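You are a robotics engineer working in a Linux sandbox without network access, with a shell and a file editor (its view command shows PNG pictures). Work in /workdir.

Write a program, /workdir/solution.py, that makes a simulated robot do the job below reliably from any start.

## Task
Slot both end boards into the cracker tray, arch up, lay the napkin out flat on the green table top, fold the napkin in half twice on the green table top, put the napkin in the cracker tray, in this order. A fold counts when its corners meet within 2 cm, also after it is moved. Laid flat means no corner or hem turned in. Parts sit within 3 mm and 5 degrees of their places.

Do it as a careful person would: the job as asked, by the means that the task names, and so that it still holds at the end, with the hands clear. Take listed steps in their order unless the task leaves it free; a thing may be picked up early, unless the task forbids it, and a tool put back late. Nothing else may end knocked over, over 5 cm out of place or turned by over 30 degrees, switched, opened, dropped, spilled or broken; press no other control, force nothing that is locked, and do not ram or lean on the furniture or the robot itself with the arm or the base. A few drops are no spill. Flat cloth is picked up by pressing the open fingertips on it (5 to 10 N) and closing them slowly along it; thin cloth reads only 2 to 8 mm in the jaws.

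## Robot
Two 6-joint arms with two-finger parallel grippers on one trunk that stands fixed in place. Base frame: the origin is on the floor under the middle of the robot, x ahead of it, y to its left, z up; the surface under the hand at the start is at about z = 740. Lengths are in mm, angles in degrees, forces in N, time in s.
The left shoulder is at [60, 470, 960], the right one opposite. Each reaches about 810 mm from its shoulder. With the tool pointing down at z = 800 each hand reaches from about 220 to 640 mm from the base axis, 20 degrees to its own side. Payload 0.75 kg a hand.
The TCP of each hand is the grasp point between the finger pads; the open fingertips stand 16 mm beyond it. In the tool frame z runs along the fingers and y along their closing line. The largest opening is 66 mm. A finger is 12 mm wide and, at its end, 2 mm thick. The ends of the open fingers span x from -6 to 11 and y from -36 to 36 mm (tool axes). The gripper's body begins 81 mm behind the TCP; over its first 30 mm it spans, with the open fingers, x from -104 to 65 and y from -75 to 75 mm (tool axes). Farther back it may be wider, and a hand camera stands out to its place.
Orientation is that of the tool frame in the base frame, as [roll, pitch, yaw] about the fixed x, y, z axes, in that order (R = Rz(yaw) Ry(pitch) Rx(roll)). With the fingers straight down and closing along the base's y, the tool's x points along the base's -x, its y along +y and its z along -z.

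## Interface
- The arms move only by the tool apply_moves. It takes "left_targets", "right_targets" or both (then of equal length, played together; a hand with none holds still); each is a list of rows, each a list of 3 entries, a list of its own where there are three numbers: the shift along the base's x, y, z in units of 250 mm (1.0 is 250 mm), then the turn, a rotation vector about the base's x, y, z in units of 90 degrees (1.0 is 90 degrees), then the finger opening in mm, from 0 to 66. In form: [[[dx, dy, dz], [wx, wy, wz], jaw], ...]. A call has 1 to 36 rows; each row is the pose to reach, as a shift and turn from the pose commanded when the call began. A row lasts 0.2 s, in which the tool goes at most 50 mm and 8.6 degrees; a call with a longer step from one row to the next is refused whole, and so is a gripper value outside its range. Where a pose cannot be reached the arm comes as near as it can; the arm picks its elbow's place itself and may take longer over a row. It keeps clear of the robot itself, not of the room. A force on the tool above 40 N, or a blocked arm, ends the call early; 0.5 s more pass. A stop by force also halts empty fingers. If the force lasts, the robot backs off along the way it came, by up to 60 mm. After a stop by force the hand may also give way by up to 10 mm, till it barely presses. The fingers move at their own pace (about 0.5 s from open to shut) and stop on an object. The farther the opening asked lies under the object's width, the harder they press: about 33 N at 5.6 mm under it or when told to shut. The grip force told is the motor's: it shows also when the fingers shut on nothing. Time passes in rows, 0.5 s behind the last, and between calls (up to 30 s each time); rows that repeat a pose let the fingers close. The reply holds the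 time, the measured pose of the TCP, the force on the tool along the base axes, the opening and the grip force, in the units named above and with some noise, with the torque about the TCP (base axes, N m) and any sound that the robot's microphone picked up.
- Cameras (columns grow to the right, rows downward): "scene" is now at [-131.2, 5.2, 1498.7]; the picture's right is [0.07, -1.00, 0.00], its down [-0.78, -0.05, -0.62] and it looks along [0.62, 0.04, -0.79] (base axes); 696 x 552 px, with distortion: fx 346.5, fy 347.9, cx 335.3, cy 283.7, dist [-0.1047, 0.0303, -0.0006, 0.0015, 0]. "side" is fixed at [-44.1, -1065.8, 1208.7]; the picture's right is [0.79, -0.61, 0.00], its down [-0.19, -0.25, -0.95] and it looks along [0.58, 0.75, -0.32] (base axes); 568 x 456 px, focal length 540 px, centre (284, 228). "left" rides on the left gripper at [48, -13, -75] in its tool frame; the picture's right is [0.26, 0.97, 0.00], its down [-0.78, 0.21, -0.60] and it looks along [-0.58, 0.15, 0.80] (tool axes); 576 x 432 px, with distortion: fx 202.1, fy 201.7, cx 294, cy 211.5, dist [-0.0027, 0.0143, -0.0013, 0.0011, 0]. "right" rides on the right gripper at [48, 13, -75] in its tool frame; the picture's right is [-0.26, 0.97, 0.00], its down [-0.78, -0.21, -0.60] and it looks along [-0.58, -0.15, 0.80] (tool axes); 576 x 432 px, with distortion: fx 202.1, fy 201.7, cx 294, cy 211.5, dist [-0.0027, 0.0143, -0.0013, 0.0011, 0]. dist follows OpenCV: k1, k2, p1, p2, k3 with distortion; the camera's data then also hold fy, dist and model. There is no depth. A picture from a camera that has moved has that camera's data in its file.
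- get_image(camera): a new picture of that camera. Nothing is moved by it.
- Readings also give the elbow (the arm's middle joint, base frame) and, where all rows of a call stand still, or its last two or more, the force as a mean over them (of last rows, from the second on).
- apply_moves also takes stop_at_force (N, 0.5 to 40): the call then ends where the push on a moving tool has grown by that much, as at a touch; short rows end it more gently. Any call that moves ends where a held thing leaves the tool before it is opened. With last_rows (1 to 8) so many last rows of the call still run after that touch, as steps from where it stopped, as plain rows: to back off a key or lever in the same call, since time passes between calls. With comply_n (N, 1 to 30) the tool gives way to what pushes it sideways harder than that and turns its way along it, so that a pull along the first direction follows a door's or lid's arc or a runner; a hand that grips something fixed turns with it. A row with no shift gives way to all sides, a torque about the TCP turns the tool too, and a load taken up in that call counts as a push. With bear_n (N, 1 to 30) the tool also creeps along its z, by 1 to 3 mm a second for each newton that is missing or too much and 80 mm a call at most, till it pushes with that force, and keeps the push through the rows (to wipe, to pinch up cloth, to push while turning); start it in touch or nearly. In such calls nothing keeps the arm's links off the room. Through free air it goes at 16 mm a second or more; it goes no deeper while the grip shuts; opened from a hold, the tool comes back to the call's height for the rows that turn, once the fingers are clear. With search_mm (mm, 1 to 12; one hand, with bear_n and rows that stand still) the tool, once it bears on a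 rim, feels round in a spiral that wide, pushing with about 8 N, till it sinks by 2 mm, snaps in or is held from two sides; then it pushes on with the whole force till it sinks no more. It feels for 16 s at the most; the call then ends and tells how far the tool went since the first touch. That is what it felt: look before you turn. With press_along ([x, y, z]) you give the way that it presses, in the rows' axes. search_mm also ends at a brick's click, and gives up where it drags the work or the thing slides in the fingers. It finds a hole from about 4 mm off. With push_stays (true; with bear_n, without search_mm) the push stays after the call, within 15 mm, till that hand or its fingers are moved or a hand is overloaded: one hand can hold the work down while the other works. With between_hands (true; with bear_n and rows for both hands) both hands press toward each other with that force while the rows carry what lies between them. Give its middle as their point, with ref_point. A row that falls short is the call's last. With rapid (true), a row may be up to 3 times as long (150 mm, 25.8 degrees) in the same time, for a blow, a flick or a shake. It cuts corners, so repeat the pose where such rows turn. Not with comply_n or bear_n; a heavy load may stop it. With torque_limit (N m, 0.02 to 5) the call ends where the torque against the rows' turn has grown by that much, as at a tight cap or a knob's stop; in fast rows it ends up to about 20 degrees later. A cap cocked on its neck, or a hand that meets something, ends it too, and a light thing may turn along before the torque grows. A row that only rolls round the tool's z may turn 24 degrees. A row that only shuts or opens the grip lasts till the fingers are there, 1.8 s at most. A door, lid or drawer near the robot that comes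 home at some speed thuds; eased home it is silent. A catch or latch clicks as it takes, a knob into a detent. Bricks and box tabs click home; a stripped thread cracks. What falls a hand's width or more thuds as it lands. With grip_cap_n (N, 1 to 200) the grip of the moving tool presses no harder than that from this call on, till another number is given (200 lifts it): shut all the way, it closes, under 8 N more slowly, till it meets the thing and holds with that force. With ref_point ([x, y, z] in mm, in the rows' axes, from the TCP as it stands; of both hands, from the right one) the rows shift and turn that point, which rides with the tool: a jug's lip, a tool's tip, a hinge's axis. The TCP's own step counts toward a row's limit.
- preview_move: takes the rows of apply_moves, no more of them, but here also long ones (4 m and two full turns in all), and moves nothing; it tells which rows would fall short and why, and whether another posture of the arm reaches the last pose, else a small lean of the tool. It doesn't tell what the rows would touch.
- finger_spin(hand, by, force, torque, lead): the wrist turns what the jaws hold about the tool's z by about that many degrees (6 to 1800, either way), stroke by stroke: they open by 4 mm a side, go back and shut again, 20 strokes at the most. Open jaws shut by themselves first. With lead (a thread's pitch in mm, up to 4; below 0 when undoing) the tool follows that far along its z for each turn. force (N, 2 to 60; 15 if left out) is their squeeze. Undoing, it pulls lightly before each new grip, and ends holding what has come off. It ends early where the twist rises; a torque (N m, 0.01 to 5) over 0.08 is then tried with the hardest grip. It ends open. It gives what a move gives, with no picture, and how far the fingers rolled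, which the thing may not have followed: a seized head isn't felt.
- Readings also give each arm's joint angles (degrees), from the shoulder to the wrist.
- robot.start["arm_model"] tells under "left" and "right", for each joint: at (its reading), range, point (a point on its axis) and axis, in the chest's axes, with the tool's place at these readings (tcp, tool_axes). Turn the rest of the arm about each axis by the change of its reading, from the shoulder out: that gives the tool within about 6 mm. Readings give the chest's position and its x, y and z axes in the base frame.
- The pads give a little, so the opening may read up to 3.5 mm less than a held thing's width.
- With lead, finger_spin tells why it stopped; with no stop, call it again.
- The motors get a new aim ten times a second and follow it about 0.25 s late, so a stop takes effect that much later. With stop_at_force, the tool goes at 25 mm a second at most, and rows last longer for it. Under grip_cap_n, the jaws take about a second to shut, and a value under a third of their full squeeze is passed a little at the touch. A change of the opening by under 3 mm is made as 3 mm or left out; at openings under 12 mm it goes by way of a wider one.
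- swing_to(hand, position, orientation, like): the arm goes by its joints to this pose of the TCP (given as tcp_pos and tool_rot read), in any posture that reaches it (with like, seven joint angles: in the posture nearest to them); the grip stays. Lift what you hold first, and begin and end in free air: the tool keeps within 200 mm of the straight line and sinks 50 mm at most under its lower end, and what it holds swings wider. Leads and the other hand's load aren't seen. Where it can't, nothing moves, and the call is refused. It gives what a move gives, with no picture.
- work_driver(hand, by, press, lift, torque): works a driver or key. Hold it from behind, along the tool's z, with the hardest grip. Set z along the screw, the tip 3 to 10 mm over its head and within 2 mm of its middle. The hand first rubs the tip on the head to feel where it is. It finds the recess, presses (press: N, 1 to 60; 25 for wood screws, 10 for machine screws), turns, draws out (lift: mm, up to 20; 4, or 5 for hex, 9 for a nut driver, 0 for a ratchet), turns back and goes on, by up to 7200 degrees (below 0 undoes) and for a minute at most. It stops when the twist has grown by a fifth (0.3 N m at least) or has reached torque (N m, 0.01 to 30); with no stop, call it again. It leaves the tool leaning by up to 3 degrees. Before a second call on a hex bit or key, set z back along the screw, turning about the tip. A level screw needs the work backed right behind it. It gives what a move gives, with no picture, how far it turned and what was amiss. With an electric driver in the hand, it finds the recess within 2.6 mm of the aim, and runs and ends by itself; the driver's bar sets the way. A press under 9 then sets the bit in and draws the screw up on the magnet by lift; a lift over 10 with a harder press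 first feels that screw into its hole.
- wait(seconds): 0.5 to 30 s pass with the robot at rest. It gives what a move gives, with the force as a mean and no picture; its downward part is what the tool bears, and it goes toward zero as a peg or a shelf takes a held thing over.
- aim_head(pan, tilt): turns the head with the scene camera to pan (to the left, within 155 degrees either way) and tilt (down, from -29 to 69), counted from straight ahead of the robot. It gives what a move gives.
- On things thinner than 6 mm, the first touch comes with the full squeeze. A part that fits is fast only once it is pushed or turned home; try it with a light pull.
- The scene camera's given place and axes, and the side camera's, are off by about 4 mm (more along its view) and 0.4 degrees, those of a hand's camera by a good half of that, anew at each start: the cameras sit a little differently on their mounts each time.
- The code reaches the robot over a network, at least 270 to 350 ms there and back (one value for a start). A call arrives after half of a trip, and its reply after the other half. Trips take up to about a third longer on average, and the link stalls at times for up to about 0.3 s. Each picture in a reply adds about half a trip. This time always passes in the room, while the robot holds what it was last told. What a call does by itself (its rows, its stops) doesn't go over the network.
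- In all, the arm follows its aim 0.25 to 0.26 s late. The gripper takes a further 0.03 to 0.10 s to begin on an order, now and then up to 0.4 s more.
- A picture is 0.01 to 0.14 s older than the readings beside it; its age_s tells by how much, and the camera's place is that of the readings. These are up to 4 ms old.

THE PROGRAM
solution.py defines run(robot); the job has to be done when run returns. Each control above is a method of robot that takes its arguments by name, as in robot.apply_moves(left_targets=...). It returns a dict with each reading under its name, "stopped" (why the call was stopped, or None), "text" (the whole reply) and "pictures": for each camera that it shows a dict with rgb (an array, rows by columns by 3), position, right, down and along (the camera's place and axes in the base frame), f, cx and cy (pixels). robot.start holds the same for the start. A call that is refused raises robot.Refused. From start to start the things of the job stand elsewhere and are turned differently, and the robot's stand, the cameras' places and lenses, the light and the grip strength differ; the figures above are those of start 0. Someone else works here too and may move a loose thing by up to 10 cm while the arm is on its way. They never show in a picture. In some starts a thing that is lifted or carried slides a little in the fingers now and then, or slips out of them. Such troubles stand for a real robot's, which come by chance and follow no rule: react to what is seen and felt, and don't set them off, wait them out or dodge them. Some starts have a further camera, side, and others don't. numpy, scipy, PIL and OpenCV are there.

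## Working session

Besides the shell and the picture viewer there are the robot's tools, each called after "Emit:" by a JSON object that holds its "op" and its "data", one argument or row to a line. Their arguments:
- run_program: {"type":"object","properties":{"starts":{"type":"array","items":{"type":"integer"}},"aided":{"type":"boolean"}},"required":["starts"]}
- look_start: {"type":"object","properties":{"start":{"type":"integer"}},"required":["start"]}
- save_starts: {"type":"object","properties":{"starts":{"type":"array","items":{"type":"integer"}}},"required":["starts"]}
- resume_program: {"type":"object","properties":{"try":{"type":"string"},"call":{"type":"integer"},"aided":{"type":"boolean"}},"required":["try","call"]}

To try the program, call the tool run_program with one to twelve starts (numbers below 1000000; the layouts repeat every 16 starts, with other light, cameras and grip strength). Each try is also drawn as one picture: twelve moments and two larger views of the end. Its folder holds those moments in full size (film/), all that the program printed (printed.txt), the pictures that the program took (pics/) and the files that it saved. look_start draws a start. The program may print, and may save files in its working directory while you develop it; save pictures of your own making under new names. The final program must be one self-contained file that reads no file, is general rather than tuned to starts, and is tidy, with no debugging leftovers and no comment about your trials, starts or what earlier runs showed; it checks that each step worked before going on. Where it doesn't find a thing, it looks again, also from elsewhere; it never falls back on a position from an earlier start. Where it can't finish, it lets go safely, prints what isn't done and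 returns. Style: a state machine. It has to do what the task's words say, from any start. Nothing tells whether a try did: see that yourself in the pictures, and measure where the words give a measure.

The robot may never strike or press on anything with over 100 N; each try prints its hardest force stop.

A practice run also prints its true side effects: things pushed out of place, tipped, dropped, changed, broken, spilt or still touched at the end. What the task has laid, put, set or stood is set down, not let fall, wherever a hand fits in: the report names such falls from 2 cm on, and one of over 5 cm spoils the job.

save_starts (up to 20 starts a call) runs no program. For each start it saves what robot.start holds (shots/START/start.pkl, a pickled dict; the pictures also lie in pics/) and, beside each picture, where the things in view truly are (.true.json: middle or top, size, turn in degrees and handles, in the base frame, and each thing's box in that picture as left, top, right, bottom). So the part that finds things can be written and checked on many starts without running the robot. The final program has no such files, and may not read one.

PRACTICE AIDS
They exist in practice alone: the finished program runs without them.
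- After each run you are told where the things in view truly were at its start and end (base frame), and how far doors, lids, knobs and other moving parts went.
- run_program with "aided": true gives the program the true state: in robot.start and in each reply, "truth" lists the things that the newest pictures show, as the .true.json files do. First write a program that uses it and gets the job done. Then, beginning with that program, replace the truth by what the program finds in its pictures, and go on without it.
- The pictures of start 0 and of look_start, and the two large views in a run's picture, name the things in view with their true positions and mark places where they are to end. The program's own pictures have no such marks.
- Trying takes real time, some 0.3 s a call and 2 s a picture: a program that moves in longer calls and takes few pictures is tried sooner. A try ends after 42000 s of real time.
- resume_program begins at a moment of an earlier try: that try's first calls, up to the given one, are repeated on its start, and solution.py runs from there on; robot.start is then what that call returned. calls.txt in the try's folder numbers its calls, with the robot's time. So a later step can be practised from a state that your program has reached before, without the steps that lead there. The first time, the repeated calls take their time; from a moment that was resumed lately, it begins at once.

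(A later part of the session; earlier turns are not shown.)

Emit:
{"op": "run_program", "data": {
  "starts": [1121,1137,1153,1169,1185,1201,1217,1233,1127,1125,1135,1129],
  "aided": true
}}

```text
start 1121: the program ran to its end; ended at 1193 s after 474 calls; force stops 0; side effects: none; picture: runs/099_start1121/film.png
truly, at the start (base frame, mm): cracker tray middle [449.0, -191.0, 761.0], turned -166.0 degrees; end board middle [701.0, -272.0, 775.0], turned -118.0 degrees; end board middle [740.0, -292.0, 775.0], turned -118.0 degrees; napkin middle [422.0, 371.0, 758.0], its own corners [[381.0, 409.0, 741.0], [324.0, 338.0, 741.0], [523.0, 323.0, 741.0], [490.0, 479.0, 741.0]], 28% lying open; green table top top [645.0, 40.0, 740.0], turned -90.0 degrees; cracker tray top [449.0, -191.0, 748.0], turned -166.0 degrees; pineapple pulp bundle middle [415.0, -740.0, 763.0], turned -90.0 degrees; small saucer middle [415.0, -740.0, 748.0], turned -90.0 degrees; wooden piston middle [450.0, -635.0, 763.0], turned -90.0 degrees; juice glass middle [395.0, -855.0, 765.0], turned -90.0 degrees; perforated sleeve middle [585.0, -665.0, 775.0], turned -90.0 degrees; juice pan middle [569.0, -815.0, 753.0], turned -90.0 degrees; press frame middle [522.0, -1040.0, 858.0], turned -90.0 degrees
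truly, at the end (base frame, mm): cracker tray middle [454.0, -197.0, 761.0], turned -165.0 degrees; end board middle [425.0, -84.0, 777.0], turned -165.0 degrees; end board middle [485.0, -308.0, 777.0], turned -165.0 degrees; napkin middle [454.0, -210.0, 753.0], its own corners [[524.0, -120.0, 751.0], [523.0, -112.0, 749.0], [522.0, -109.0, 749.0], [513.0, -122.0, 760.0]], 24% lying open; green table top top [645.0, 40.0, 740.0], turned -90.0 degrees; cracker tray top [454.0, -197.0, 748.0], turned -165.0 degrees; wooden piston middle [450.0, -635.0, 763.0], turned -90.0 degrees; pineapple pulp bundle middle [415.0, -740.0, 763.0], turned -90.0 degrees; small saucer middle [415.0, -740.0, 748.0], turned -90.0 degrees
orient; fetch board; seat board; fetch board; seat board; spread; drag; spread; hang; spread; hang; spread; hang; spread; shove; draw back; tug; spread; shove; draw back; tug; spread; smooth; spread; turn bias; spread; hang; draw back; tug; spread; shove; draw back; tug; spread; shove; draw back; tug; spread; hang; draw back; tug; spread; shove; draw back; tug; spread; smooth; spread; turn bias; spread; shove; draw back; tug; spread; shove; draw back; tug; spread; smooth; spread; fold; check fold; aim; check fold; aim; check fold; aim; check fold; aim; check fold; gather; check fold; iron; check fold; iron; check fold; gather; check fold; stow; inspect; tidy; 
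bbdhhhiuiumBhuiuiuhuiumBiuiumFaaaagIIgTy 4 0.24 d [ 3  8 11 14 18 19]
calls 474 sim 1193 real 1747

start 1137: the program ran to its end; ended at 1992 s after 696 calls; force stops 0; side effects: none; picture: runs/099_start1137/film.png
truly, at the start (base frame, mm): cracker tray middle [449.0, -191.0, 761.0], turned -166.0 degrees; end board middle [701.0, -272.0, 775.0], turned -118.0 degrees; end board middle [740.0, -292.0, 775.0], turned -118.0 degrees; napkin middle [422.0, 371.0, 758.0], its own corners [[381.0, 409.0, 741.0], [324.0, 338.0, 741.0], [523.0, 323.0, 741.0], [490.0, 479.0, 741.0]], 28% lying open; green table top top [645.0, 40.0, 740.0], turned -90.0 degrees; cracker tray top [449.0, -191.0, 748.0], turned -166.0 degrees; pineapple pulp bundle middle [415.0, -740.0, 763.0], turned -90.0 degrees; small saucer middle [415.0, -740.0, 748.0], turned -90.0 degrees; wooden piston middle [450.0, -635.0, 763.0], turned -90.0 degrees; juice glass middle [395.0, -855.0, 765.0], turned -90.0 degrees; perforated sleeve middle [585.0, -665.0, 775.0], turned -90.0 degrees; juice pan middle [569.0, -815.0, 753.0], turned -90.0 degrees
truly, at the end (base frame, mm): cracker tray middle [452.0, -193.0, 761.0], turned -167.0 degrees; end board middle [426.0, -79.0, 777.0], turned -167.0 degrees; end board middle [479.0, -305.0, 777.0], turned -167.0 degrees; napkin middle [461.0, 149.0, 742.0], its own corners [[630.0, 324.0, 741.0], [628.0, 17.0, 741.0], [300.0, -36.0, 742.0], [287.0, 309.0, 750.0]], 98% lying open; green table top top [645.0, 40.0, 740.0], turned -90.0 degrees; cracker tray top [452.0, -193.0, 748.0], turned -167.0 degrees; wooden piston middle [450.0, -635.0, 763.0], turned -90.0 degrees; pineapple pulp bundle middle [415.0, -740.0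, 763.0], turned -90.0 degrees; small saucer middle [415.0, -740.0, 748.0], turned -90.0 degrees
orient; fetch board; seat board; fetch board; seat board; spread; drag; spread; hang; spread; hang; spread; hang; spread; hang; spread; shove; draw back; tug; spread; smooth; spread; fold; check fold; aim; check fold; aim; check fold; aim; check fold; gather; The napkin's corners do not meet; laying it out again.
spread; peel; spread; hang; drag; spread; drag; spread; hang; spread; shove; draw back; tug; spread; smooth; spread; shove; draw back; tug; spread; fold; check fold; The napkin does not lie neatly folded; laying it out again.
spread; peel; spread; drag; spread; hang; spread; hang; setback: Setback('the napkin cannot be lifted')
set down; spread; hang; setback: Setback('the hands fell short with the napkin')
set down; spread; hang; setback: Setback('the right arm did not arrive')
set down; spread; drag; spread; drag; spread; hang; spread; hang; spread; hang; spread; hang; spread; drag; spread; drag; spread; hang; spread; hang; spread; hang; spread; shove; draw back; tug; spread; shove; draw back; tug; spread; hang; draw back; tug; spread; shove; draw back; tug; spread; smooth; spread; shove; draw back; tug; spread; turn; spread; shove; draw back; tug; spread; 
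bbdhhhhiumFaaagphddhiumiuFpdhh!h!h!ddhhhhddhhhiuiuhuiumiutiu$ 1  [307 332 343 345 449 488]
calls 696 sim 1991 real 3053

start 1153: the program ran to its end; ended at 1677 s after 668 calls; force stops 0; side effects: none; picture: runs/099_start1153/film.png
truly, at the start (base frame, mm): cracker tray middle [449.0, -191.0, 761.0], turned -166.0 degrees; end board middle [701.0, -272.0, 775.0], turned -118.0 degrees; end board middle [740.0, -292.0, 775.0], turned -118.0 degrees; napkin middle [422.0, 370.0, 758.0], its own corners [[381.0, 408.0, 741.0], [324.0, 338.0, 741.0], [523.0, 322.0, 741.0], [490.0, 478.0, 741.0]], 28% lying open; green table top top [645.0, 40.0, 740.0], turned -90.0 degrees; cracker tray top [449.0, -191.0, 748.0], turned -166.0 degrees; pineapple pulp bundle middle [415.0, -740.0, 763.0], turned -90.0 degrees; small saucer middle [415.0, -740.0, 748.0], turned -90.0 degrees; wooden piston middle [450.0, -635.0, 763.0], turned -90.0 degrees; juice glass middle [395.0, -855.0, 765.0], turned -90.0 degrees; perforated sleeve middle [585.0, -665.0, 775.0], turned -90.0 degrees; juice pan middle [569.0, -815.0, 753.0], turned -90.0 degrees; leaflet middle [785.0, 128.0, 873.0], turned -72.0 degrees; press frame middle [522.0, -1040.0, 858.0], turned -90.0 degrees
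truly, at the end (base frame, mm): cracker tray middle [455.0, -201.0, 761.0], turned -164.0 degrees; end board middle [424.0, -89.0, 777.0], turned -164.0 degrees; end board middle [488.0, -312.0, 777.0], turned 16.0 degrees; napkin middle [386.0, 307.0, 753.0], its own corners [[437.0, 341.0, 755.0], [484.0, 341.0, 760.0], [494.0, 245.0, 743.0], [352.0, 214.0, 741.0]], 27% lying open; green table top top [645.0, 40.0, 740.0], turned -90.0 degrees; cracker tray top [455.0, -201.0, 748.0], turned -164.0 degrees; wooden piston middle [450.0, -635.0, 763.0], turned -90.0 degrees; pineapple pulp bundle middle [415.0, -740.0, 763.0], turned -90.0 degrees; small saucer middle [415.0, -740.0, 748.0], turned -90.0 degrees
orient; fetch board; seat board; setback: Setback('the board did not go into its slot')
count boards; seat board; fetch board; seat board; setback: Setback('the board did not go into its slot')
count boards; seat board; spread; drag; spread; hang; spread; hang; spread; hang; spread; hang; spread; shove; draw back; tug; spread; fold; check fold; aim; check fold; aim; check fold; aim; check fold; aim; check fold; gather; check fold; iron; check fold; iron; check fold; gather; check fold; stow; inspect; tidy; The napkin's corners have come apart; laying it out again.
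spread; retrieve; set down; spread; peel; spread; hang; drag; spread; drag; spread; hang; spread; hang; spread; hang; spread; hang; spread; drag; spread; drag; spread; hang; spread; hang; spread; hang; spread; turn; hang; draw back; tug; spread; fold; check fold; aim; check fold; aim; check fold; aim; check fold; gather; check fold; iron; check fold; iron; check fold; aim; check fold; gather; check fold; stow; inspect; tidy; The napkin's corners have come apart; laying it out again.
spread; retrieve; set down; spread; peel; spread; 
b?b?dhhhhiuFaaaagIIgTyr!phddhhhhddhhhthuFaaagIIagTyr!p$ 1  [ 47  98 112 145 153 184]
calls 668 sim 1677 real 3015

start 1169: the program ran to its end; ended at 1080 s after 532 calls; force stops 0; side effects: party napkin on the floor; picture: runs/099_start1169/film.png
truly, at the start (base frame, mm): cracker tray middle [449.0, -191.0, 761.0], turned -166.0 degrees; end board middle [701.0, -272.0, 775.0], turned -118.0 degrees; end board middle [740.0, -292.0, 775.0], turned -118.0 degrees; napkin middle [422.0, 370.0, 758.0], its own corners [[381.0, 408.0, 741.0], [324.0, 338.0, 741.0], [523.0, 322.0, 741.0], [490.0, 478.0, 741.0]], 28% lying open; green table top top [645.0, 40.0, 740.0], turned -90.0 degrees; cracker tray top [449.0, -191.0, 748.0], turned -166.0 degrees; pineapple pulp bundle middle [415.0, -740.0, 763.0], turned -90.0 degrees; juice glass middle [395.0, -855.0, 765.0], turned -90.0 degrees; small saucer middle [415.0, -740.0, 748.0], turned -90.0 degrees; wooden piston middle [450.0, -635.0, 763.0], turned -90.0 degrees; juice pan middle [569.0, -815.0, 753.0], turned -90.0 degrees; perforated sleeve middle [585.0, -665.0, 775.0], turned -90.0 degrees; press frame middle [522.0, -1040.0, 858.0], turned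 -90.0 degrees; leaflet middle [785.0, 128.0, 873.0], turned -72.0 degrees
truly, at the end (base frame, mm): cracker tray middle [448.0, -188.0, 761.0], turned -167.0 degrees; end board middle [422.0, -75.0, 777.0], turned -167.0 degrees; end board middle [474.0, -301.0, 777.0], turned 13.0 degrees; napkin middle [317.0, 116.0, 17.0], its own corners [[327.0, 61.0, 8.0], [329.0, 108.0, 0.0], [310.0, -3.0, 1.0], [339.0, 43.0, 1.0]], 16% lying open; green table top top [645.0, 40.0, 740.0], turned -90.0 degrees; cracker tray top [448.0, -188.0, 748.0], turned -167.0 degrees; wooden piston middle [450.0, -635.0, 763.0], turned -90.0 degrees; pineapple pulp bundle middle [415.0, -740.0, 763.0], turned -90.0 degrees; small saucer middle [415.0, -740.0, 748.0], turned -90.0 degrees
orient; fetch board; seat board; setback: Setback('the board did not go into its slot')
count boards; seat board; fetch board; seat board; setback: Setback('the right arm did not arrive')
count boards; find board; setback: Setback('the board slipped from the fingers')
count boards; find board; find board; find board; find board; find board; setback: Setback('the board slipped from the fingers')
count boards; find board; pass board; take back; seat board; spread; drag; spread; hang; spread; hang; spread; hang; setback: Setback('the napkin slipped from the fingers')
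set down; spread; hang; spread; drag; spread; drag; spread; hang; spread; hang; spread; hang; draw back; tug; spread; hang; spread; hang; draw back; setback: Setback('the napkin is not to be seen')
set down; spread; setback: Setback('the napkin is not to be seen')
set down; spread; setback: Setback('the napkin is not to be seen')
set down; spread; setback: Setback('the napkin is not to be seen')
set down; spread; setback: Setback('the napkin is not to be seen')
set down; spread; setback: Setback('the napkin is not to be seen')
set down; spread; setback: Setback('the napkin is not to be seen')
set down; spread; setback: Setback('the napkin is not to be seen')
set down; spread; setback: Setback('the napkin is not to be seen')
set down; spread; setback: Setback('the napkin is not to be seen')
set down; spread; setback: Setback('the napkin is not to be seen')
set down; spread; setback: Setback('the napkin is not to be seen')
set down; spread; setback: Setback('the napkin is not to be seen')
set down; spread; setback: Setback('the napkin is not to be seen')
set down; spread; setback: Setback('the napkin is not to be seen')
set down; spread; setback: Setback('the napkin is not to be seen')
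set down; spread; setback: Setback('the napkin is not to be seen')
set down; spread; setback: Setback('the napkin is not to be seen')
set down; spread; setback: Setback('the napkin is not to be seen')
set down; spread; setback: Setback('the napkin is not to be seen')
set down; spread; setback: Setback('the napkin is not to be seen')
set down; spread; setback: Setback('the napkin is not to be seen')
set down; spread; setback: Setback('the napkin is not to be seen')
set down; spread; setback: Setback('the napkin is not to be seen')
give up; 
b?b?f?fffff?fptdhhh!hddhhhuhh!!!!!!!!!!!!!!!!!!!!!!!!g 1  [ 23  48  54  66  67 113]
calls 532 sim 1080 real 1484

start 1185: the program ran to its end; ended at 702 s after 364 calls; force stops 0; side effects: party napkin on the floor; picture: runs/099_start1185/film.png
truly, at the start (base frame, mm): cracker tray middle [449.0, -191.0, 761.0], turned -166.0 degrees; end board middle [701.0, -272.0, 775.0], turned -118.0 degrees; end board middle [740.0, -292.0, 775.0], turned -118.0 degrees; napkin middle [422.0, 371.0, 758.0], its own corners [[381.0, 409.0, 741.0], [324.0, 338.0, 741.0], [523.0, 323.0, 741.0], [490.0, 479.0, 741.0]], 28% lying open; green table top top [645.0, 40.0, 740.0], turned -90.0 degrees; cracker tray top [449.0, -191.0, 748.0], turned -166.0 degrees; pineapple pulp bundle middle [415.0, -740.0, 763.0], turned -90.0 degrees; small saucer middle [415.0, -740.0, 748.0], turned -90.0 degrees; wooden piston middle [450.0, -635.0, 763.0], turned -90.0 degrees; juice glass middle [395.0, -855.0, 765.0], turned -90.0 degrees; perforated sleeve middle [585.0, -665.0, 775.0], turned -90.0 degrees; juice pan middle [569.0, -815.0, 753.0], turned -90.0 degrees
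truly, at the end (base frame, mm): cracker tray middle [451.0, -190.0, 761.0], turned -166.0 degrees; end board middle [425.0, -76.0, 777.0], turned -166.0 degrees; end board middle [478.0, -302.0, 777.0], turned -166.0 degrees; napkin middle [320.0, 114.0, 10.0], its own corners [[378.0, 309.0, 1.0], [301.0, 37.0, 0.0], [340.0, -95.0, 1.0], [413.0, 207.0, 1.0]], 35% lying open; green table top top [645.0, 40.0, 740.0], turned -90.0 degrees; cracker tray top [451.0, -190.0, 748.0], turned -166.0 degrees; wooden piston middle [450.0, -635.0, 763.0], turned -90.0 degrees; pineapple pulp bundle middle [415.0, -740.0, 763.0], turned -90.0 degrees; small saucer middle [415.0, -740.0, 748.0], turned -90.0 degrees
orient; fetch board; seat board; fetch board; seat board; spread; drag; spread; hang; spread; hang; spread; hang; spread; hang; draw back; tug; spread; drag; spread; drag; spread; hang; spread; hang; spread; hang; draw back; setback: Setback('the napkin is not to be seen')
set down; spread; setback: Setback('the napkin is not to be seen')
set down; spread; setback: Setback('the napkin is not to be seen')
set down; spread; setback: Setback('the napkin is not to be seen')
set down; spread; setback: Setback('the napkin is not to be seen')
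set down; spread; setback: Setback('the napkin is not to be seen')
set down; spread; setback: Setback('the napkin is not to be seen')
set down; spread; setback: Setback('the napkin is not to be seen')
set down; spread; setback: Setback('the napkin is not to be seen')
set down; spread; setback: Setback('the napkin is not to be seen')
set down; spread; setback: Setback('the napkin is not to be seen')
set down; spread; setback: Setback('the napkin is not to be seen')
set down; spread; setback: Setback('the napkin is not to be seen')
set down; spread; setback: Setback('the napkin is not to be seen')
set down; spread; setback: Setback('the napkin is not to be seen')
set down; spread; setback: Setback('the napkin is not to be seen')
set down; spread; setback: Setback('the napkin is not to be seen')
set down; spread; setback: Setback('the napkin is not to be seen')
set down; spread; setback: Setback('the napkin is not to be seen')
set down; spread; setback: Setback('the napkin is not to be seen')
set down; spread; setback: Setback('the napkin is not to be seen')
set down; spread; setback: Setback('the napkin is not to be seen')
set down; spread; setback: Setback('the napkin is not to be seen')
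set down; spread; setback: Setback('the napkin is not to be seen')
set down; spread; setback: Setback('the napkin is not to be seen')
give up; 
bbdhhhhuddhhh!!!!!!!!!!!!!!!!!!!!!!!!!g 1  [108 138 204 283 311 406]
calls 364 sim 702 real 1181

start 1201: the program ran to its end; ended at 1936 s after 719 calls; force stops 0; side effects: none; picture: runs/099_start1201/film.png
truly, at the start (base frame, mm): cracker tray middle [449.0, -191.0, 761.0], turned -166.0 degrees; end board middle [701.0, -272.0, 775.0], turned -118.0 degrees; end board middle [740.0, -292.0, 775.0], turned -118.0 degrees; napkin middle [422.0, 371.0, 758.0], its own corners [[381.0, 409.0, 741.0], [324.0, 338.0, 741.0], [523.0, 323.0, 741.0], [490.0, 479.0, 741.0]], 28% lying open; green table top top [645.0, 40.0, 740.0], turned -90.0 degrees; cracker tray top [449.0, -191.0, 748.0], turned -166.0 degrees; pineapple pulp bundle middle [415.0, -740.0, 763.0], turned -90.0 degrees; small saucer middle [415.0, -740.0, 748.0], turned -90.0 degrees; wooden piston middle [450.0, -635.0, 763.0], turned -90.0 degrees; juice glass middle [395.0, -855.0, 765.0], turned -90.0 degrees; perforated sleeve middle [585.0, -665.0, 775.0], turned -90.0 degrees; juice pan middle [569.0, -815.0, 753.0], turned -90.0 degrees; leaflet middle [785.0, 128.0, 873.0], turned -72.0 degrees; press frame middle [522.0, -1040.0, 858.0], turned -90.0 degrees
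truly, at the end (base frame, mm): cracker tray middle [458.0, -200.0, 761.0], turned -169.0 degrees; end board middle [435.0, -85.0, 777.0], turned -169.0 degrees; end board middle [481.0, -312.0, 777.0], turned -169.0 degrees; napkin middle [461.0, 356.0, 741.0], its own corners [[658.0, 503.0, 741.0], [556.0, 221.0, 747.0], [270.0, 208.0, 727.0], [318.0, 543.0, 750.0]], 98% lying open; green table top top [645.0, 40.0, 740.0], turned -90.0 degrees; cracker tray top [458.0, -200.0, 748.0], turned -169.0 degrees; wooden piston middle [450.0, -635.0, 763.0], turned -90.0 degrees; pineapple pulp bundle middle [415.0, -740.0, 763.0], turned -90.0 degrees; small saucer middle [415.0, -740.0, 748.0], turned -90.0 degrees
orient; fetch board; seat board; fetch board; seat board; spread; drag; spread; hang; spread; hang; spread; shove; draw back; tug; spread; smooth; spread; turn bias; spread; shove; draw back; tug; spread; smooth; spread; fold; check fold; aim; check fold; aim; check fold; aim; check fold; gather; check fold; iron; check fold; iron; check fold; gather; The napkin's corners do not meet; laying it out again.
spread; peel; spread; hang; spread; hang; spread; hang; draw back; tug; spread; drag; spread; drag; spread; hang; draw back; tug; spread; hang; draw back; tug; spread; hang; draw back; tug; spread; hang; draw back; tug; spread; drag; spread; turn; hang; drag; spread; drag; spread; hang; draw back; tug; spread; hang; draw back; tug; spread; hang; draw back; tug; spread; hang; draw back; tug; spread; drag; spread; turn; hang; drag; spread; drag; spread; hang; draw back; tug; spread; hang; draw back; tug; spread; hang; draw back; tug; spread; hang; draw back; tug; spread; drag; spread; turn; hang; 
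bbdhhiumBiumFaaagIIgphhhuddhuhuhuhudthddhuhuhuhudthddhuhuhuhudth$ 1  [287 300 339 342 400 488]
calls 719 sim 1936 real 3005

start 1217: the program ran to its end; ended at 904 s after 351 calls; force stops 0; side effects: none; picture: runs/099_start1217/film.png
truly, at the start (base frame, mm): cracker tray middle [449.0, -191.0, 761.0], turned -166.0 degrees; end board middle [701.0, -272.0, 775.0], turned -118.0 degrees; end board middle [740.0, -292.0, 775.0], turned -118.0 degrees; napkin middle [422.0, 371.0, 758.0], its own corners [[381.0, 409.0, 741.0], [324.0, 338.0, 741.0], [523.0, 323.0, 741.0], [490.0, 479.0, 741.0]], 28% lying open; green table top top [645.0, 40.0, 740.0], turned -90.0 degrees; cracker tray top [449.0, -191.0, 748.0], turned -166.0 degrees; pineapple pulp bundle middle [415.0, -740.0, 763.0], turned -90.0 degrees; small saucer middle [415.0, -740.0, 748.0], turned -90.0 degrees; wooden piston middle [450.0, -635.0, 763.0], turned -90.0 degrees; juice glass middle [395.0, -855.0, 765.0], turned -90.0 degrees; perforated sleeve middle [585.0, -665.0, 775.0], turned -90.0 degrees; juice pan middle [569.0, -815.0, 753.0], turned -90.0 degrees
truly, at the end (base frame, mm): cracker tray middle [452.0, -193.0, 761.0], turned -166.0 degrees; end board middle [423.0, -80.0, 777.0], turned -166.0 degrees; end board middle [482.0, -305.0, 777.0], turned -166.0 degrees; napkin middle [447.0, -209.0, 752.0], its own corners [[505.0, -120.0, 757.0], [500.0, -118.0, 757.0], [508.0, -101.0, 749.0], [505.0, -101.0, 749.0]], 26% lying open; green table top top [645.0, 40.0, 740.0], turned -90.0 degrees; cracker tray top [452.0, -193.0, 748.0], turned -166.0 degrees; wooden piston middle [450.0, -635.0, 763.0], turned -90.0 degrees; pineapple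 pulp bundle middle [415.0, -740.0, 763.0], turned -90.0 degrees; small saucer middle [415.0, -740.0, 748.0], turned -90.0 degrees
orient; fetch board; seat board; fetch board; seat board; spread; drag; spread; hang; spread; hang; spread; hang; spread; hang; spread; hang; spread; shove; draw back; tug; spread; turn; spread; hang; spread; hang; draw back; tug; spread; fold; check fold; aim; check fold; aim; check fold; aim; check fold; aim; check fold; aim; check fold; gather; check fold; iron; check fold; iron; check fold; gather; check fold; stow; inspect; tidy; 
bbdhhhhhiuthhuFaaaaagIIgTy 4 0.26 d [ 3  5 19 20 21 21]
calls 351 sim 903 real 1492

start 1233: the program ran to its end; ended at 899 s after 283 calls; force stops 0; side effects: none; picture: runs/099_start1233/film.png
truly, at the start (base frame, mm): cracker tray middle [449.0, -191.0, 761.0], turned -166.0 degrees; end board middle [701.0, -272.0, 775.0], turned -118.0 degrees; end board middle [740.0, -292.0, 775.0], turned -118.0 degrees; napkin middle [422.0, 371.0, 758.0], its own corners [[381.0, 409.0, 741.0], [324.0, 338.0, 741.0], [523.0, 323.0, 741.0], [490.0, 479.0, 741.0]], 28% lying open; green table top top [645.0, 40.0, 740.0], turned -90.0 degrees; cracker tray top [449.0, -191.0, 748.0], turned -166.0 degrees; pineapple pulp bundle middle [415.0, -740.0, 763.0], turned -90.0 degrees; small saucer middle [415.0, -740.0, 748.0], turned -90.0 degrees; wooden piston middle [450.0, -635.0, 763.0], turned -90.0 degrees; juice glass middle [395.0, -855.0, 765.0], turned -90.0 degrees; perforated sleeve middle [585.0, -665.0, 775.0], turned -90.0 degrees; juice pan middle [569.0, -815.0, 753.0], turned -90.0 degrees; press frame middle [522.0, -1040.0, 858.0], turned -90.0 degrees
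truly, at the end (base frame, mm): cracker tray middle [453.0, -192.0, 761.0], turned -167.0 degrees; end board middle [427.0, -79.0, 777.0], turned -167.0 degrees; end board middle [480.0, -305.0, 777.0], turned -167.0 degrees; napkin middle [454.0, 363.0, 743.0], its own corners [[441.0, 609.0, 745.0], [670.0, 360.0, 753.0], [434.0, 133.0, 743.0], [277.0, 330.0, 693.0]], 85% lying open; green table top top [645.0, 40.0, 740.0], turned -90.0 degrees; cracker tray top [453.0, -192.0, 748.0], turned -167.0 degrees; wooden piston middle [450.0, -635.0, 763.0], turned -90.0 degrees; pineapple pulp bundle middle [415.0, -740.0, 763.0], turned -90.0 degrees; small saucer middle [415.0, -740.0, 748.0], turned -90.0 degrees
orient; fetch board; seat board; fetch board; seat board; spread; drag; spread; hang; spread; hang; spread; hang; draw back; tug; spread; turn; spread; drag; spread; shove; hang; drag; spread; shove; hang; drag; spread; shove; hang; drag; spread; shove; hang; drag; spread; shove; hang; drag; spread; shove; hang; drag; spread; shove; hang; drag; spread; shove; hang; drag; spread; shove; hang; drag; spread; shove; hang; drag; spread; shove; hang; drag; spread; shove; hang; drag; spread; shove; hang; drag; spread; shove; hang; drag; spread; shove; hang; give up; 
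bbdhhhutdihdihdihdihdihdihdihdihdihdihdihdihdihdihdihdg 1  [257 328 328 338 399 476]
calls 283 sim 899 real 1280

start 1127: the program ran to its end; ended at 1574 s after 623 calls; force stops 0; side effects: none; picture: runs/099_start1127/film.png
truly, at the start (base frame, mm): cracker tray middle [462.0, -347.0, 761.0], turned 92.0 degrees; end board middle [663.0, -233.0, 775.0], turned -81.0 degrees; end board middle [706.0, -226.0, 775.0], turned -81.0 degrees; napkin middle [449.0, 323.0, 758.0], its own corners [[412.0, 355.0, 741.0], [344.0, 310.0, 742.0], [527.0, 256.0, 741.0], [544.0, 413.0, 741.0]], 28% lying open; green table top top [645.0, 40.0, 740.0], turned -90.0 degrees; cracker tray top [462.0, -347.0, 748.0], turned 92.0 degrees; pineapple pulp bundle middle [415.0, -740.0, 763.0], turned -90.0 degrees; small saucer middle [415.0, -740.0, 748.0], turned -90.0 degrees; juice glass middle [395.0, -855.0, 765.0], turned -90.0 degrees; wooden piston middle [450.0, -635.0, 763.0], turned -90.0 degrees; perforated sleeve middle [585.0, -665.0, 775.0], turned -90.0 degrees; juice pan middle [569.0, -815.0, 753.0], turned -90.0 degrees; press frame middle [522.0, -1040.0, 858.0], turned -90.0 degrees
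truly, at the end (base frame, mm): cracker tray middle [459.0, -345.0, 761.0], turned 91.0 degrees; end board middle [343.0, -346.0, 777.0], turned -89.0 degrees; end board middle [575.0, -342.0, 777.0], turned -89.0 degrees; napkin middle [441.0, -354.0, 752.0], its own corners [[512.0, -267.0, 758.0], [516.0, -273.0, 753.0], [522.0, -274.0, 754.0], [518.0, -267.0, 751.0]], 25% lying open; green table top top [645.0, 40.0, 740.0], turned -90.0 degrees; cracker tray top [459.0, -345.0, 748.0], turned 91.0 degrees; wooden piston middle [450.0, -635.0, 763.0], turned -90.0 degrees; pineapple pulp bundle middle [415.0, -740.0, 763.0], turned -90.0 degrees; small saucer middle [415.0, -740.0, 748.0], turned -90.0 degrees
orient; fetch board; seat board; fetch board; seat board; spread; drag; spread; hang; spread; hang; spread; turn; spread; shove; draw back; spread; turn bias; spread; shove; draw back; spread; turn bias; spread; shove; draw back; spread; fold; check fold; aim; check fold; aim; check fold; aim; check fold; gather; check fold; iron; check fold; iron; check fold; gather; check fold; stow; inspect; tidy; The napkin's corners have come apart; laying it out again.
spread; retrieve; set down; spread; peel; hang; drag; spread; drag; spread; hang; spread; hang; setback: Setback('the fingers did not get hold of the napkin')
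set down; spread; hang; spread; hang; spread; drag; spread; drag; spread; hang; spread; shove; draw back; spread; smooth; spread; turn bias; spread; shove; draw back; spread; fold; check fold; aim; check fold; aim; check fold; aim; check fold; gather; check fold; iron; check fold; iron; check fold; gather; check fold; stow; inspect; tidy; 
bbdhhtiBiBiFaaagIIgTyr!phddhh!hhddhimBiFaaagIIgTy 4 0.25 d [ 6  7  9  9  9 13]
calls 623 sim 1574 real 2678

start 1125: the program ran to its end; ended at 609 s after 254 calls; force stops 0; side effects: none; picture: runs/099_start1125/film.png
truly, at the start (base frame, mm): cracker tray middle [412.0, -325.0, 761.0], turned -97.0 degrees; end board middle [634.0, -233.0, 775.0], turned -101.0 degrees; end board middle [677.0, -241.0, 775.0], turned -101.0 degrees; napkin middle [461.0, 363.0, 758.0], its own corners [[439.0, 424.0, 741.0], [358.0, 369.0, 744.0], [551.0, 301.0, 741.0], [537.0, 446.0, 741.0]], 24% lying open; green table top top [595.0, 40.0, 740.0], turned -90.0 degrees; cracker tray top [412.0, -325.0, 748.0], turned -97.0 degrees; pineapple pulp bundle middle [365.0, -740.0, 763.0], turned -90.0 degrees; small saucer middle [365.0, -740.0, 748.0], turned -90.0 degrees; juice glass middle [345.0, -855.0, 765.0], turned -90.0 degrees; wooden piston middle [400.0, -635.0, 763.0], turned -90.0 degrees; perforated sleeve middle [535.0, -665.0, 775.0], turned -90.0 degrees; juice pan middle [519.0, -815.0, 753.0], turned -90.0 degrees
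truly, at the end (base frame, mm): cracker tray middle [413.0, -322.0, 761.0], turned -97.0 degrees; end board middle [298.0, -307.0, 777.0], turned -97.0 degrees; end board middle [528.0, -335.0, 777.0], turned -97.0 degrees; napkin middle [428.0, -339.0, 753.0], its own corners [[356.0, -243.0, 750.0], [368.0, -243.0, 751.0], [355.0, -249.0, 751.0], [355.0, -250.0, 749.0]], 24% lying open; green table top top [595.0, 40.0, 740.0], turned -90.0 degrees; cracker tray top [413.0, -322.0, 748.0], turned -97.0 degrees; wooden piston middle [400.0, -635.0, 763.0], turned -90.0 degrees; pineapple pulp bundle middle [365.0, -740.0, 763.0], turned -90.0 degrees; small saucer middle [365.0, -740.0, 748.0], turned -90.0 degrees; perforated sleeve middle [535.0, -665.0, 775.0], turned -90.0 degrees
orient; fetch board; seat board; fetch board; seat board; spread; drag; spread; hang; setback: Setback('the napkin slipped from the fingers')
set down; spread; hang; spread; turn; spread; shove; draw back; spread; turn; spread; fold; check fold; aim; check fold; aim; check fold; aim; check fold; gather; check fold; iron; check fold; iron; check fold; gather; check fold; stow; inspect; tidy; 
bbdh!htitFaaagIIgTy 4 0.24 d [ 2  6  7 12 14 15]
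calls 254 sim 609 real 980

start 1135: the program ran to its end; ended at 1112 s after 426 calls; force stops 0; side effects: none; picture: runs/099_start1135/film.png
truly, at the start (base frame, mm): cracker tray middle [360.0, -174.0, 761.0], turned -93.0 degrees; end board middle [586.0, -141.0, 775.0], turned -76.0 degrees; end board middle [628.0, -130.0, 775.0], turned -76.0 degrees; napkin middle [422.0, 405.0, 757.0], its own corners [[385.0, 452.0, 741.0], [315.0, 373.0, 741.0], [524.0, 367.0, 741.0], [532.0, 508.0, 745.0]], 30% lying open; green table top top [545.0, 90.0, 740.0], turned -90.0 degrees; cracker tray top [360.0, -174.0, 748.0], turned -93.0 degrees; pineapple pulp bundle middle [315.0, -690.0, 763.0], turned -90.0 degrees; perforated sleeve middle [485.0, -615.0, 775.0], turned -90.0 degrees; small saucer middle [315.0, -690.0, 748.0], turned -90.0 degrees; wooden piston middle [350.0, -585.0, 763.0], turned -90.0 degrees; juice glass middle [295.0, -805.0, 765.0], turned -90.0 degrees; juice pan middle [469.0, -765.0, 753.0], turned -90.0 degrees; press frame middle [422.0, -990.0, 858.0], turned -90.0 degrees; leaflet middle [789.0, 90.0, 873.0], turned -90.0 degrees
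truly, at the end (base frame, mm): cracker tray middle [358.0, -171.0, 761.0], turned -94.0 degrees; end board middle [242.0, -163.0, 777.0], turned 86.0 degrees; end board middle [474.0, -178.0, 777.0], turned -94.0 degrees; napkin middle [341.0, -181.0, 752.0], its own corners [[428.0, -99.0, 749.0], [428.0, -109.0, 750.0], [425.0, -107.0, 755.0], [426.0, -98.0, 749.0]], 25% lying open; green table top top [545.0, 90.0, 740.0], turned -90.0 degrees; cracker tray top [358.0, -171.0, 748.0], turned -94.0 degrees; wooden piston middle [350.0, -585.0, 763.0], turned -90.0 degrees; pineapple pulp bundle middle [315.0, -690.0, 763.0], turned -90.0 degrees; small saucer middle [315.0, -690.0, 748.0], turned -90.0 degrees; perforated sleeve middle [485.0, -615.0, 775.0], turned -90.0 degrees; juice glass middle [295.0, -805.0, 765.0], turned -90.0 degrees
orient; fetch board; seat board; fetch board; seat board; spread; drag; spread; hang; spread; turn; spread; hang; spread; hang; spread; hang; spread; hang; spread; hang; spread; shove; draw back; tug; spread; smooth; spread; turn bias; spread; shove; draw back; spread; turn bias; spread; shove; hang; spread; hang; spread; shove; draw back; spread; fold; check fold; aim; check fold; aim; check fold; aim; check fold; aim; check fold; gather; check fold; iron; check fold; iron; check fold; gather; check fold; stow; inspect; tidy; 
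bbdhthhhhhiumBiBihhiFaaaagIIgTy 4 0.25 d [ 2  6 10 10 11 11]
calls 426 sim 1112 real 1840

start 1129: the program ran to its end; ended at 614 s after 260 calls; force stops 0; side effects: none; picture: runs/099_start1129/film.png
truly, at the start (base frame, mm): cracker tray middle [362.0, -301.0, 761.0], turned -89.0 degrees; end board middle [583.0, -216.0, 775.0], turned -77.0 degrees; end board middle [626.0, -206.0, 775.0], turned -77.0 degrees; napkin middle [403.0, 327.0, 756.0], its own corners [[345.0, 357.0, 740.0], [303.0, 263.0, 741.0], [500.0, 318.0, 741.0], [441.0, 462.0, 741.0]], 33% lying open; green table top top [545.0, 40.0, 740.0], turned -90.0 degrees; cracker tray top [362.0, -301.0, 748.0], turned -89.0 degrees; pineapple pulp bundle middle [315.0, -740.0, 763.0], turned -90.0 degrees; small saucer middle [315.0, -740.0, 748.0], turned -90.0 degrees; wooden piston middle [350.0, -635.0, 763.0], turned -90.0 degrees; juice glass middle [295.0, -855.0, 765.0], turned -90.0 degrees; perforated sleeve middle [485.0, -665.0, 775.0], turned -90.0 degrees; juice pan middle [469.0, -815.0, 753.0], turned -90.0 degrees; press frame middle [422.0, -1040.0, 858.0], turned -90.0 degrees
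truly, at the end (base frame, mm): cracker tray middle [359.0, -301.0, 761.0], turned -89.0 degrees; end board middle [243.0, -303.0, 777.0], turned -89.0 degrees; end board middle [474.0, -298.0, 777.0], turned -89.0 degrees; napkin middle [359.0, -326.0, 751.0], its own corners [[440.0, -236.0, 750.0], [444.0, -249.0, 751.0], [434.0, -248.0, 752.0], [436.0, -236.0, 749.0]], 26% lying open; green table top top [545.0, 40.0, 740.0], turned -90.0 degrees; cracker tray top [359.0, -301.0, 748.0], turned -89.0 degrees; wooden piston middle [350.0, -635.0, 763.0], turned -90.0 degrees; pineapple pulp bundle middle [315.0, -740.0, 763.0], turned -90.0 degrees; perforated sleeve middle [485.0, -665.0, 775.0], turned -90.0 degrees; small saucer middle [315.0, -740.0, 748.0], turned -90.0 degrees
orient; fetch board; seat board; fetch board; seat board; spread; drag; spread; hang; spread; turn; spread; shove; draw back; spread; turn bias; spread; shove; draw back; spread; fold; check fold; aim; check fold; aim; check fold; aim; check fold; gather; check fold; iron; check fold; iron; check fold; gather; check fold; stow; inspect; tidy; 
bbdhtiBiFaaagIIgTy 4 0.26 d [ 4 10 13 14 14 15]
calls 260 sim 614 real 945
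```

```bash
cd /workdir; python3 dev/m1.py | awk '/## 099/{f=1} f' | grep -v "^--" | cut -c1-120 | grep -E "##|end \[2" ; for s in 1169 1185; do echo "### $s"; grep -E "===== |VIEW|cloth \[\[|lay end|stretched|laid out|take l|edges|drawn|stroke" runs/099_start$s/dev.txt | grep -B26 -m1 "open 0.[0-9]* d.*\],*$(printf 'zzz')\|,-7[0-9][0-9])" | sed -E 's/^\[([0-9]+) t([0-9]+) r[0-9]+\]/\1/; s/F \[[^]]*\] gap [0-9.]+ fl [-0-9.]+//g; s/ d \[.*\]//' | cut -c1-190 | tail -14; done
```

```text
## 099_start1121 1
  t484 area 0.72 open 0.71 edge 1.4 span 292 end [240. 158.] line 90 travel [-1.  0.] run 385 -> 0.71 -> 0.94
  t638 area 1.02 open 0.97 edge 1.1 span 283 end [240. 158.] line 90 travel [-1.  0.] run 385 -> 0.81 -> 1.00
## 099_start1127 7
## 099_start1137 1
  t1696 area 1.02 open 0.98 edge 1.8 span 278 end [238. 146.] line 90 travel [-1.  0.] run 385 -> 0.82 -> 0.99
## 099_start1153 1
  t1221 area 0.87 open 0.84 edge 2.1 span 292 end [238. 158.] line 90 travel [-1.  0.] run 385 -> 0.75 -> 0.98
## 099_start1169 1
  t804 area 0.77 open 0.76 edge 1.3 span 280 end [240. 158.] line 90 travel [-1.  0.] run 385 -> 0.59 -> 0.69
  t893 area 0.63 open 0.63 edge 0.8 span 289 end [240. 158.] line 90 travel [-1.  0.] run 385 -> 0.16 -> --
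## 099_start1185 1
  t322 area 0.62 open 0.60 edge 1.6 span 282 end [240. 158.] line 90 travel [-1.  0.] run 385 -> 0.49 -> 0.50
  t513 area 0.61 open 0.60 edge 3.6 span 280 end [240. 158.] line 90 travel [-1.  0.] run 385 -> 0.35 -> --
## 099_start1201 1
  t877 area 0.85 open 0.82 edge 3.0 span 291 end [240. 146.] line 90 travel [-1.  0.] run 385 -> 0.58 -> 0.97
  t982 area 0.86 open 0.82 edge 3.0 span 289 end [240. 134.] line 90 travel [-1.  0.] run 385 -> 0.70 -> 0.96
  t1049 area 1.01 open 0.96 edge 0.8 span 299 end [240. 146.] line 90 travel [-1.  0.] run 385 -> 0.73 -> 0.98
  t1116 area 1.02 open 0.98 edge 1.3 span 297 end [240. 146.] line 90 travel [-1.  0.] run 385 -> 0.78 -> 0.96
  t1183 area 1.02 open 0.96 edge 0.6 span 302 end [240. 146.] line 90 travel [-1.  0.] run 385 -> 0.77 -> 0.96
  t1327 area 0.86 open 0.82 edge 2.5 span 291 end [240. 146.] line 90 travel [-1.  0.] run 385 -> 0.80 -> 0.98
  t1394 area 1.02 open 0.98 edge 0.6 span 296 end [240. 146.] line 90 travel [-1.  0.] run 385 -> 0.81 -> 0.97
  t1460 area 1.02 open 0.97 edge 0.5 span 303 end [240. 146.] line 90 travel [-1.  0.] run 385 -> 0.77 -> 0.96
  t1527 area 1.01 open 0.96 edge 0.7 span 301 end [240. 146.] line 90 travel [-1.  0.] run 385 -> 0.77 -> 0.96
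  t1674 area 0.86 open 0.82 edge 2.2 span 296 end [240. 146.] line 90 travel [-1.  0.] run 385 -> 0.77 -> 0.96
  t1741 area 1.01 open 0.96 edge 0.7 span 298 end [240. 146.] line 90 travel [-1.  0.] run 385 -> 0.76 -> 0.95
  t1807 area 1.00 open 0.95 edge 0.8 span 300 end [240. 146.] line 90 travel [-1.  0.] run 385 -> 0.75 -> 0.95
  t1875 area 1.01 open 0.95 edge 0.6 span 301 end [240. 146.] line 90 travel [-1.  0.] run 385 -> 0.77 -> 0.96
## 099_start1217 1
  t519 area 0.71 open 0.69 edge 4.2 span 293 end [238. 158.] line 90 travel [-1.  0.] run 385 -> 0.76 -> 0.99
## 099_start1233 1
  t320 area 0.73 open 0.70 edge 2.0 span 288 end [238. 158.] line 90 travel [-1.  0.] run 385 -> 0.68 -> 0.90
### 1169
366    cloth [[422, -33], [636, -30], [636, 316], [392, 317]] len [214. 346. 244. 351.] blunt [3. 5. 3. 5.] rag [15.  6.  3.  4.] area 0.69 skew -16 flaws 13.2
366 ===== hang
366 edges [(1.2, [630, -30], [631, 314]), (1.4, [637, 0], [631, 314]), (2.9, [631, 314], [398, 315])]
366 stroke l [575. 294.] yaw 161 lean 9 by [-114.   12.] r [479.  -7.] yaw -132 lean 18 askew by [-113.   11.]
372 drawn (449,311,1) (389,15,2) (527,-22,1) (532,323,1) top 18 open 0.63
372 ===== spread
374 VIEW (449,311,1) (389,15,2) (527,-22,1) (532,323,1) top 18 open 0.63 stowed False near 300.0
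374    cloth [[317, -12], [536, -21], [536, 328], [338, 336]] len [219. 348. 199. 348.] blunt [2. 7. 3. 7.] rag [1. 2. 6. 5.] area 0.63 skew -4 flaws 14.7
374 ===== hang
374 edges [(0.8, [532, -14], [535, 323]), (1.7, [346, 335], [317, -8]), (4.0, [317, -8], [532, -14])]
374 take l [385. 312.] yaw 85 lean 0 r [364.  14.] yaw -95 lean 5
381 stretched l tip [ 418.  237. 1110.]  r tip [ 417.  -52. 1113.]  span 289
382 lay end [240. 158.] line 90 travel [-1.  0.] run 385  l [275. 302.] yaw 89 lean 0 r [275.  14.] yaw -90 lean 0
387 laid out (327,61,-732) (329,108,-740) (310,-3,-739) (339,43,-739) top -672 open 0.16
### 1185
184 edges [(4.0, [575, 12], [450, 309]), (4.3, [338, 287], [391, -35]), (4.5, [575, 12], [480, 270])]
184 take l [378. 280.] yaw 99 lean 0 r [425.  -7.] yaw -81 lean 15
191 stretched l tip [ 418.  230. 1111.]  r tip [ 416.  -50. 1112.]  span 280
192 lay end [320. 122.] line 90 travel [-1.  0.] run 360  l [355. 261.] yaw 91 lean 0 r [355. -17.] yaw -88 lean 0
198 laid out (413,287,5) (428,-32,2) (530,-33,1) (516,298,7) top 22 open 0.60
198 ===== spread
200 VIEW (413,287,5) (428,-32,2) (530,-33,1) (516,298,7) top 22 open 0.60 stowed False near 300.0
200    cloth [[343, -52], [568, -36], [545, 295], [337, 285]] len [225. 332. 208. 337.] blunt [11. 16. 19.  7.] rag [ 8. 13. 10. 10.] area 0.61 skew 5 flaws 13.8
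200 ===== hang
200 edges [(3.6, [565, 9], [522, 299]), (3.6, [553, -29], [522, 299]), (4.6, [329, 273], [355, -48])]
200 take l [369. 264.] yaw 95 lean 0 r [386. -29.] yaw -85 lean 0
207 stretched l tip [ 416.  227. 1110.]  r tip [ 417.  -54. 1107.]  span 280
208 lay end [240. 158.] line 90 travel [-1.  0.] run 385  l [275. 297.] yaw 90 lean 0 r [275.  19.] yaw -89 lean 0
213 laid out (378,309,-739) (301,37,-740) (340,-95,-739) (413,207,-739) top -690 open 0.35
```

```bash
cd /workdir; f() { grep -E "===== |cloth \[\[|lay end|take l|edges|drawn|stroke|laid out" runs/099_start$1/dev.txt | awk -v a=$2 -v b=$3 '{t=substr($2,2)+0} t>=a && t<=b' | grep -v "===== spread" | sed -E 's/^\[([0-9]+) t([0-9]+) r[0-9]+\]/\1/; s/F \[[^]]*\] gap [0-9.]+ fl [-0-9.]+//g; s/ d \[.*\]//' | cut -c1-170 | uniq; }; echo "## 1233"; f 1233 355 470; echo "## 1201"; f 1201 1040 1300
```

```text
## 1233
145 drawn (629,316,5) (628,36,15) (297,-37,1) (286,303,-1) top 30 open 0.93
145 ===== tug
147    cloth [[295, -40], [630, 15], [633, 323], [285, 312]] len [340. 308. 349. 351.] blunt [ 9. 17.  1.  7.] rag [ 9. 28.  1.  5.] area 0.95 skew 41 flaws 3.8
147 stroke l [609. 152.] yaw 147 lean 27 by [ 13. -44.]
153 drawn (648,279,6) (627,8,15) (292,-36,1) (312,304,1) top 30 open 0.90
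155    cloth [[285, -38], [631, -4], [657, 283], [310, 313]] len [348. 288. 348. 352.] blunt [12. 11. 25.  9.] rag [ 6. 28.  7.  8.] area 0.93 skew 41 flaws 5.8
155 ===== turn
155 stroke l [556. 179.] yaw 105 lean 9 askew by [-125.   60.] r [377.  98.] yaw -175 lean 45 askew by [140. -26.]
161 drawn (453,375,5) (666,170,14) (472,-56,6) (312,132,1) top 33 open 0.63
163    cloth [[315, 144], [519, -39], [697, 148], [452, 371]] len [274. 259. 331. 265.] blunt [ 2.  2. 32.  4.] rag [33. 34. 14. 13.] area 0.64 skew -33 flaws 9.7
163 ===== drag
163 stroke l [454. 352.] yaw 163 lean 0 by [-30. 216.]
169 drawn (422,587,5) (647,330,13) (417,115,1) (277,303,-48) top 28 open 0.79
171    cloth [[438, 113], [655, 341], [422, 596], [251, 328]] len [314. 345. 317. 285.] blunt [12.  3.  5. 24.] rag [16.  5.  3. 38.] area 0.81 skew 79 flaws 6.1
171 ===== shove
171 ===== hang
171 edges [(0.5, [658, 342], [426, 591]), (3.1, [424, 119], [658, 342]), (3.4, [658, 342], [403, 569])]
171 ===== drag
171 stroke l [498. 490.] yaw -174 lean 0 by [14. 26.]
177 drawn (422,596,6) (659,351,13) (427,124,1) (277,307,-49) top 26 open 0.83
179    cloth [[245, 329], [445, 129], [668, 364], [431, 613]] len [282. 323. 344. 340.] blunt [31.  6.  2. 12.] rag [36. 13. 10.  5.] area 0.85 skew -60 flaws 6.4
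179 ===== shove
179 ===== hang
179 edges [(1.2, [672, 361], [427, 601]), (2.2, [429, 129], [672, 361]), (4.6, [472, 155], [672, 361])]
179 ===== drag
179 stroke l [522. 496.] yaw -175 lean 0 by [ 8. 13.]
## 1201
407 lay end [240. 146.] line 90 travel [-1.  0.] run 385  l [275. 294.] yaw 90 lean 0 r [275.  -2.] yaw -91 lean 0
412 laid out (539,329,1) (508,31,1) (282,-14,-96) (285,308,-97) top 25 open 0.73
412 ===== draw_back
414    cloth [[283, -16], [555, -14], [546, 333], [281, 326]] len [273. 347. 264. 341.] blunt [ 2. 40.  2. 10.] rag [23. 13.  6.  6.] area 0.78 skew 0 flaws 8.2
414 stroke l [536. 311.] yaw -158 lean 18 askew by [ 95. -24.] r [433.  25.] yaw -134 lean 36 askew by [ 86. -27.]
420 drawn (634,301,1) (552,26,1) (278,-30,-7) (294,303,11) top 15 open 0.98
420 ===== tug
422    cloth [[277, -30], [630, -46], [642, 305], [297, 315]] len [353. 351. 345. 346.] blunt [ 3. 53.  2.  9.] rag [29. 28.  4.  6.] area 1.02 skew 4 flaws 7.6
423    cloth [[277, -30], [630, -46], [642, 305], [297, 315]] len [353. 351. 345. 346.] blunt [ 2. 53.  5.  9.] rag [29. 27.  4.  6.] area 1.02 skew 4 flaws 7.5
423 ===== hang
423 edges [(1.3, [637, 302], [302, 306]), (2.8, [637, 302], [364, 314]), (3.1, [302, 306], [278, -29])]
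423 take l [338. 293.] yaw 86 lean 0 r [319. -15.] yaw -94 lean 0
431 lay end [240. 146.] line 90 travel [-1.  0.] run 385  l [275. 294.] yaw 87 lean 0 r [275.  -2.] yaw -93 lean 0
436 laid out (547,334,1) (518,43,2) (278,-19,-74) (279,313,-83) top 16 open 0.78
436 ===== draw_back
438    cloth [[282, -18], [578, -9], [556, 337], [275, 323]] len [297. 346. 281. 341.] blunt [ 2. 41.  3. 13.] rag [22. 17.  9.  4.] area 0.84 skew -2 flaws 6.5
438 stroke l [546. 315.] yaw -156 lean 18 askew by [ 87. -16.] r [402.  31.] yaw -90 lean 18 askew by [ 65. -20.]
444 drawn (631,314,1) (548,37,1) (277,-22,-6) (293,315,10) top 16 open 0.96
444 ===== tug
446    cloth [[276, -23], [630, -31], [639, 317], [294, 322]] len [353. 347. 345. 345.] blunt [ 3. 53.  2.  8.] rag [29. 28.  1.  4.] area 1.02 skew 9 flaws 7.5
447    cloth [[277, -23], [630, -31], [639, 317], [294, 322]] len [354. 348. 345. 345.] blunt [ 3. 53.  2.  8.] rag [29. 27.  2.  4.] area 1.02 skew 8 flaws 7.6
447 ===== hang
447 edges [(0.6, [636, 315], [304, 321]), (2.2, [636, 315], [295, 305]), (3.3, [295, 305], [279, -20])]
447 take l [335. 304.] yaw 87 lean 0 r [317.  -7.] yaw -93 lean 0
455 lay end [240. 146.] line 90 travel [-1.  0.] run 385  l [275. 296.] yaw 91 lean 0 r [275.  -4.] yaw -91 lean 0
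460 laid out (541,338,1) (551,23,1) (282,-25,-78) (273,307,-89) top 19 open 0.77
460 ===== draw_back
462    cloth [[278, -21], [573, -4], [548, 341], [274, 321]] len [295. 346. 275. 342.] blunt [ 5. 21.  3. 11.] rag [18.  6. 12. 18.] area 0.83 skew 10 flaws 7.1
462 stroke l [540. 320.] yaw -157 lean 18 askew by [ 95. -32.] r [416.  17.] yaw -133 lean 18 askew by [ 70. -37.]
468 drawn (637,295,1) (568,21,13) (278,-35,-1) (301,301,10) top 19 open 0.96
468 ===== tug
470    cloth [[280, -36], [626, -52], [646, 298], [303, 309]] len [347. 350. 342. 345.] blunt [ 2. 50.  6.  8.] rag [30. 22.  4.  6.] area 1.01 skew 11 flaws 7.1
471    cloth [[280, -36], [626, -52], [645, 298], [303, 309]] len [347. 350. 342. 345.] blunt [ 3. 50.  6.  8.] rag [30. 22.  4.  6.] area 1.01 skew 11 flaws 7.2
471 ===== drag
471 stroke l [468. 286.] yaw 156 lean 0 by [  9. 233.]
477 drawn (655,504,1) (558,222,8) (300,187,1) (315,526,10) top 18 open 0.93
479    cloth [[303, 191], [615, 175], [666, 518], [318, 542]] len [313. 347. 349. 351.] blunt [ 4. 35. 11. 11.] rag [28. 10.  5.  7.] area 0.98 skew 16 flaws 5.0
479 ===== turn
479 ===== hang
479 edges [(1.7, [326, 535], [307, 190]), (1.9, [659, 508], [326, 535]), (4.9, [628, 240], [659, 508])]
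479 ===== drag
479 stroke l [348. 516.] yaw -171 lean 0 by [-4.  5.]
485 drawn (655,504,1) (558,222,8) (300,187,1) (315,527,10) top 18 open 0.93
487    cloth [[303, 191], [615, 175], [666, 518], [317, 542]] len [313. 347. 349. 351.] blunt [ 4. 35. 12. 10.] rag [28. 10.  5.  6.] area 0.98 skew 16 flaws 5.0
487 ===== drag
487 stroke l [472. 312.] yaw 138 lean 0 by [  -4. -215.]
493 drawn (596,334,1) (569,56,15) (272,20,-2) (372,346,10) top 22 open 0.82
```

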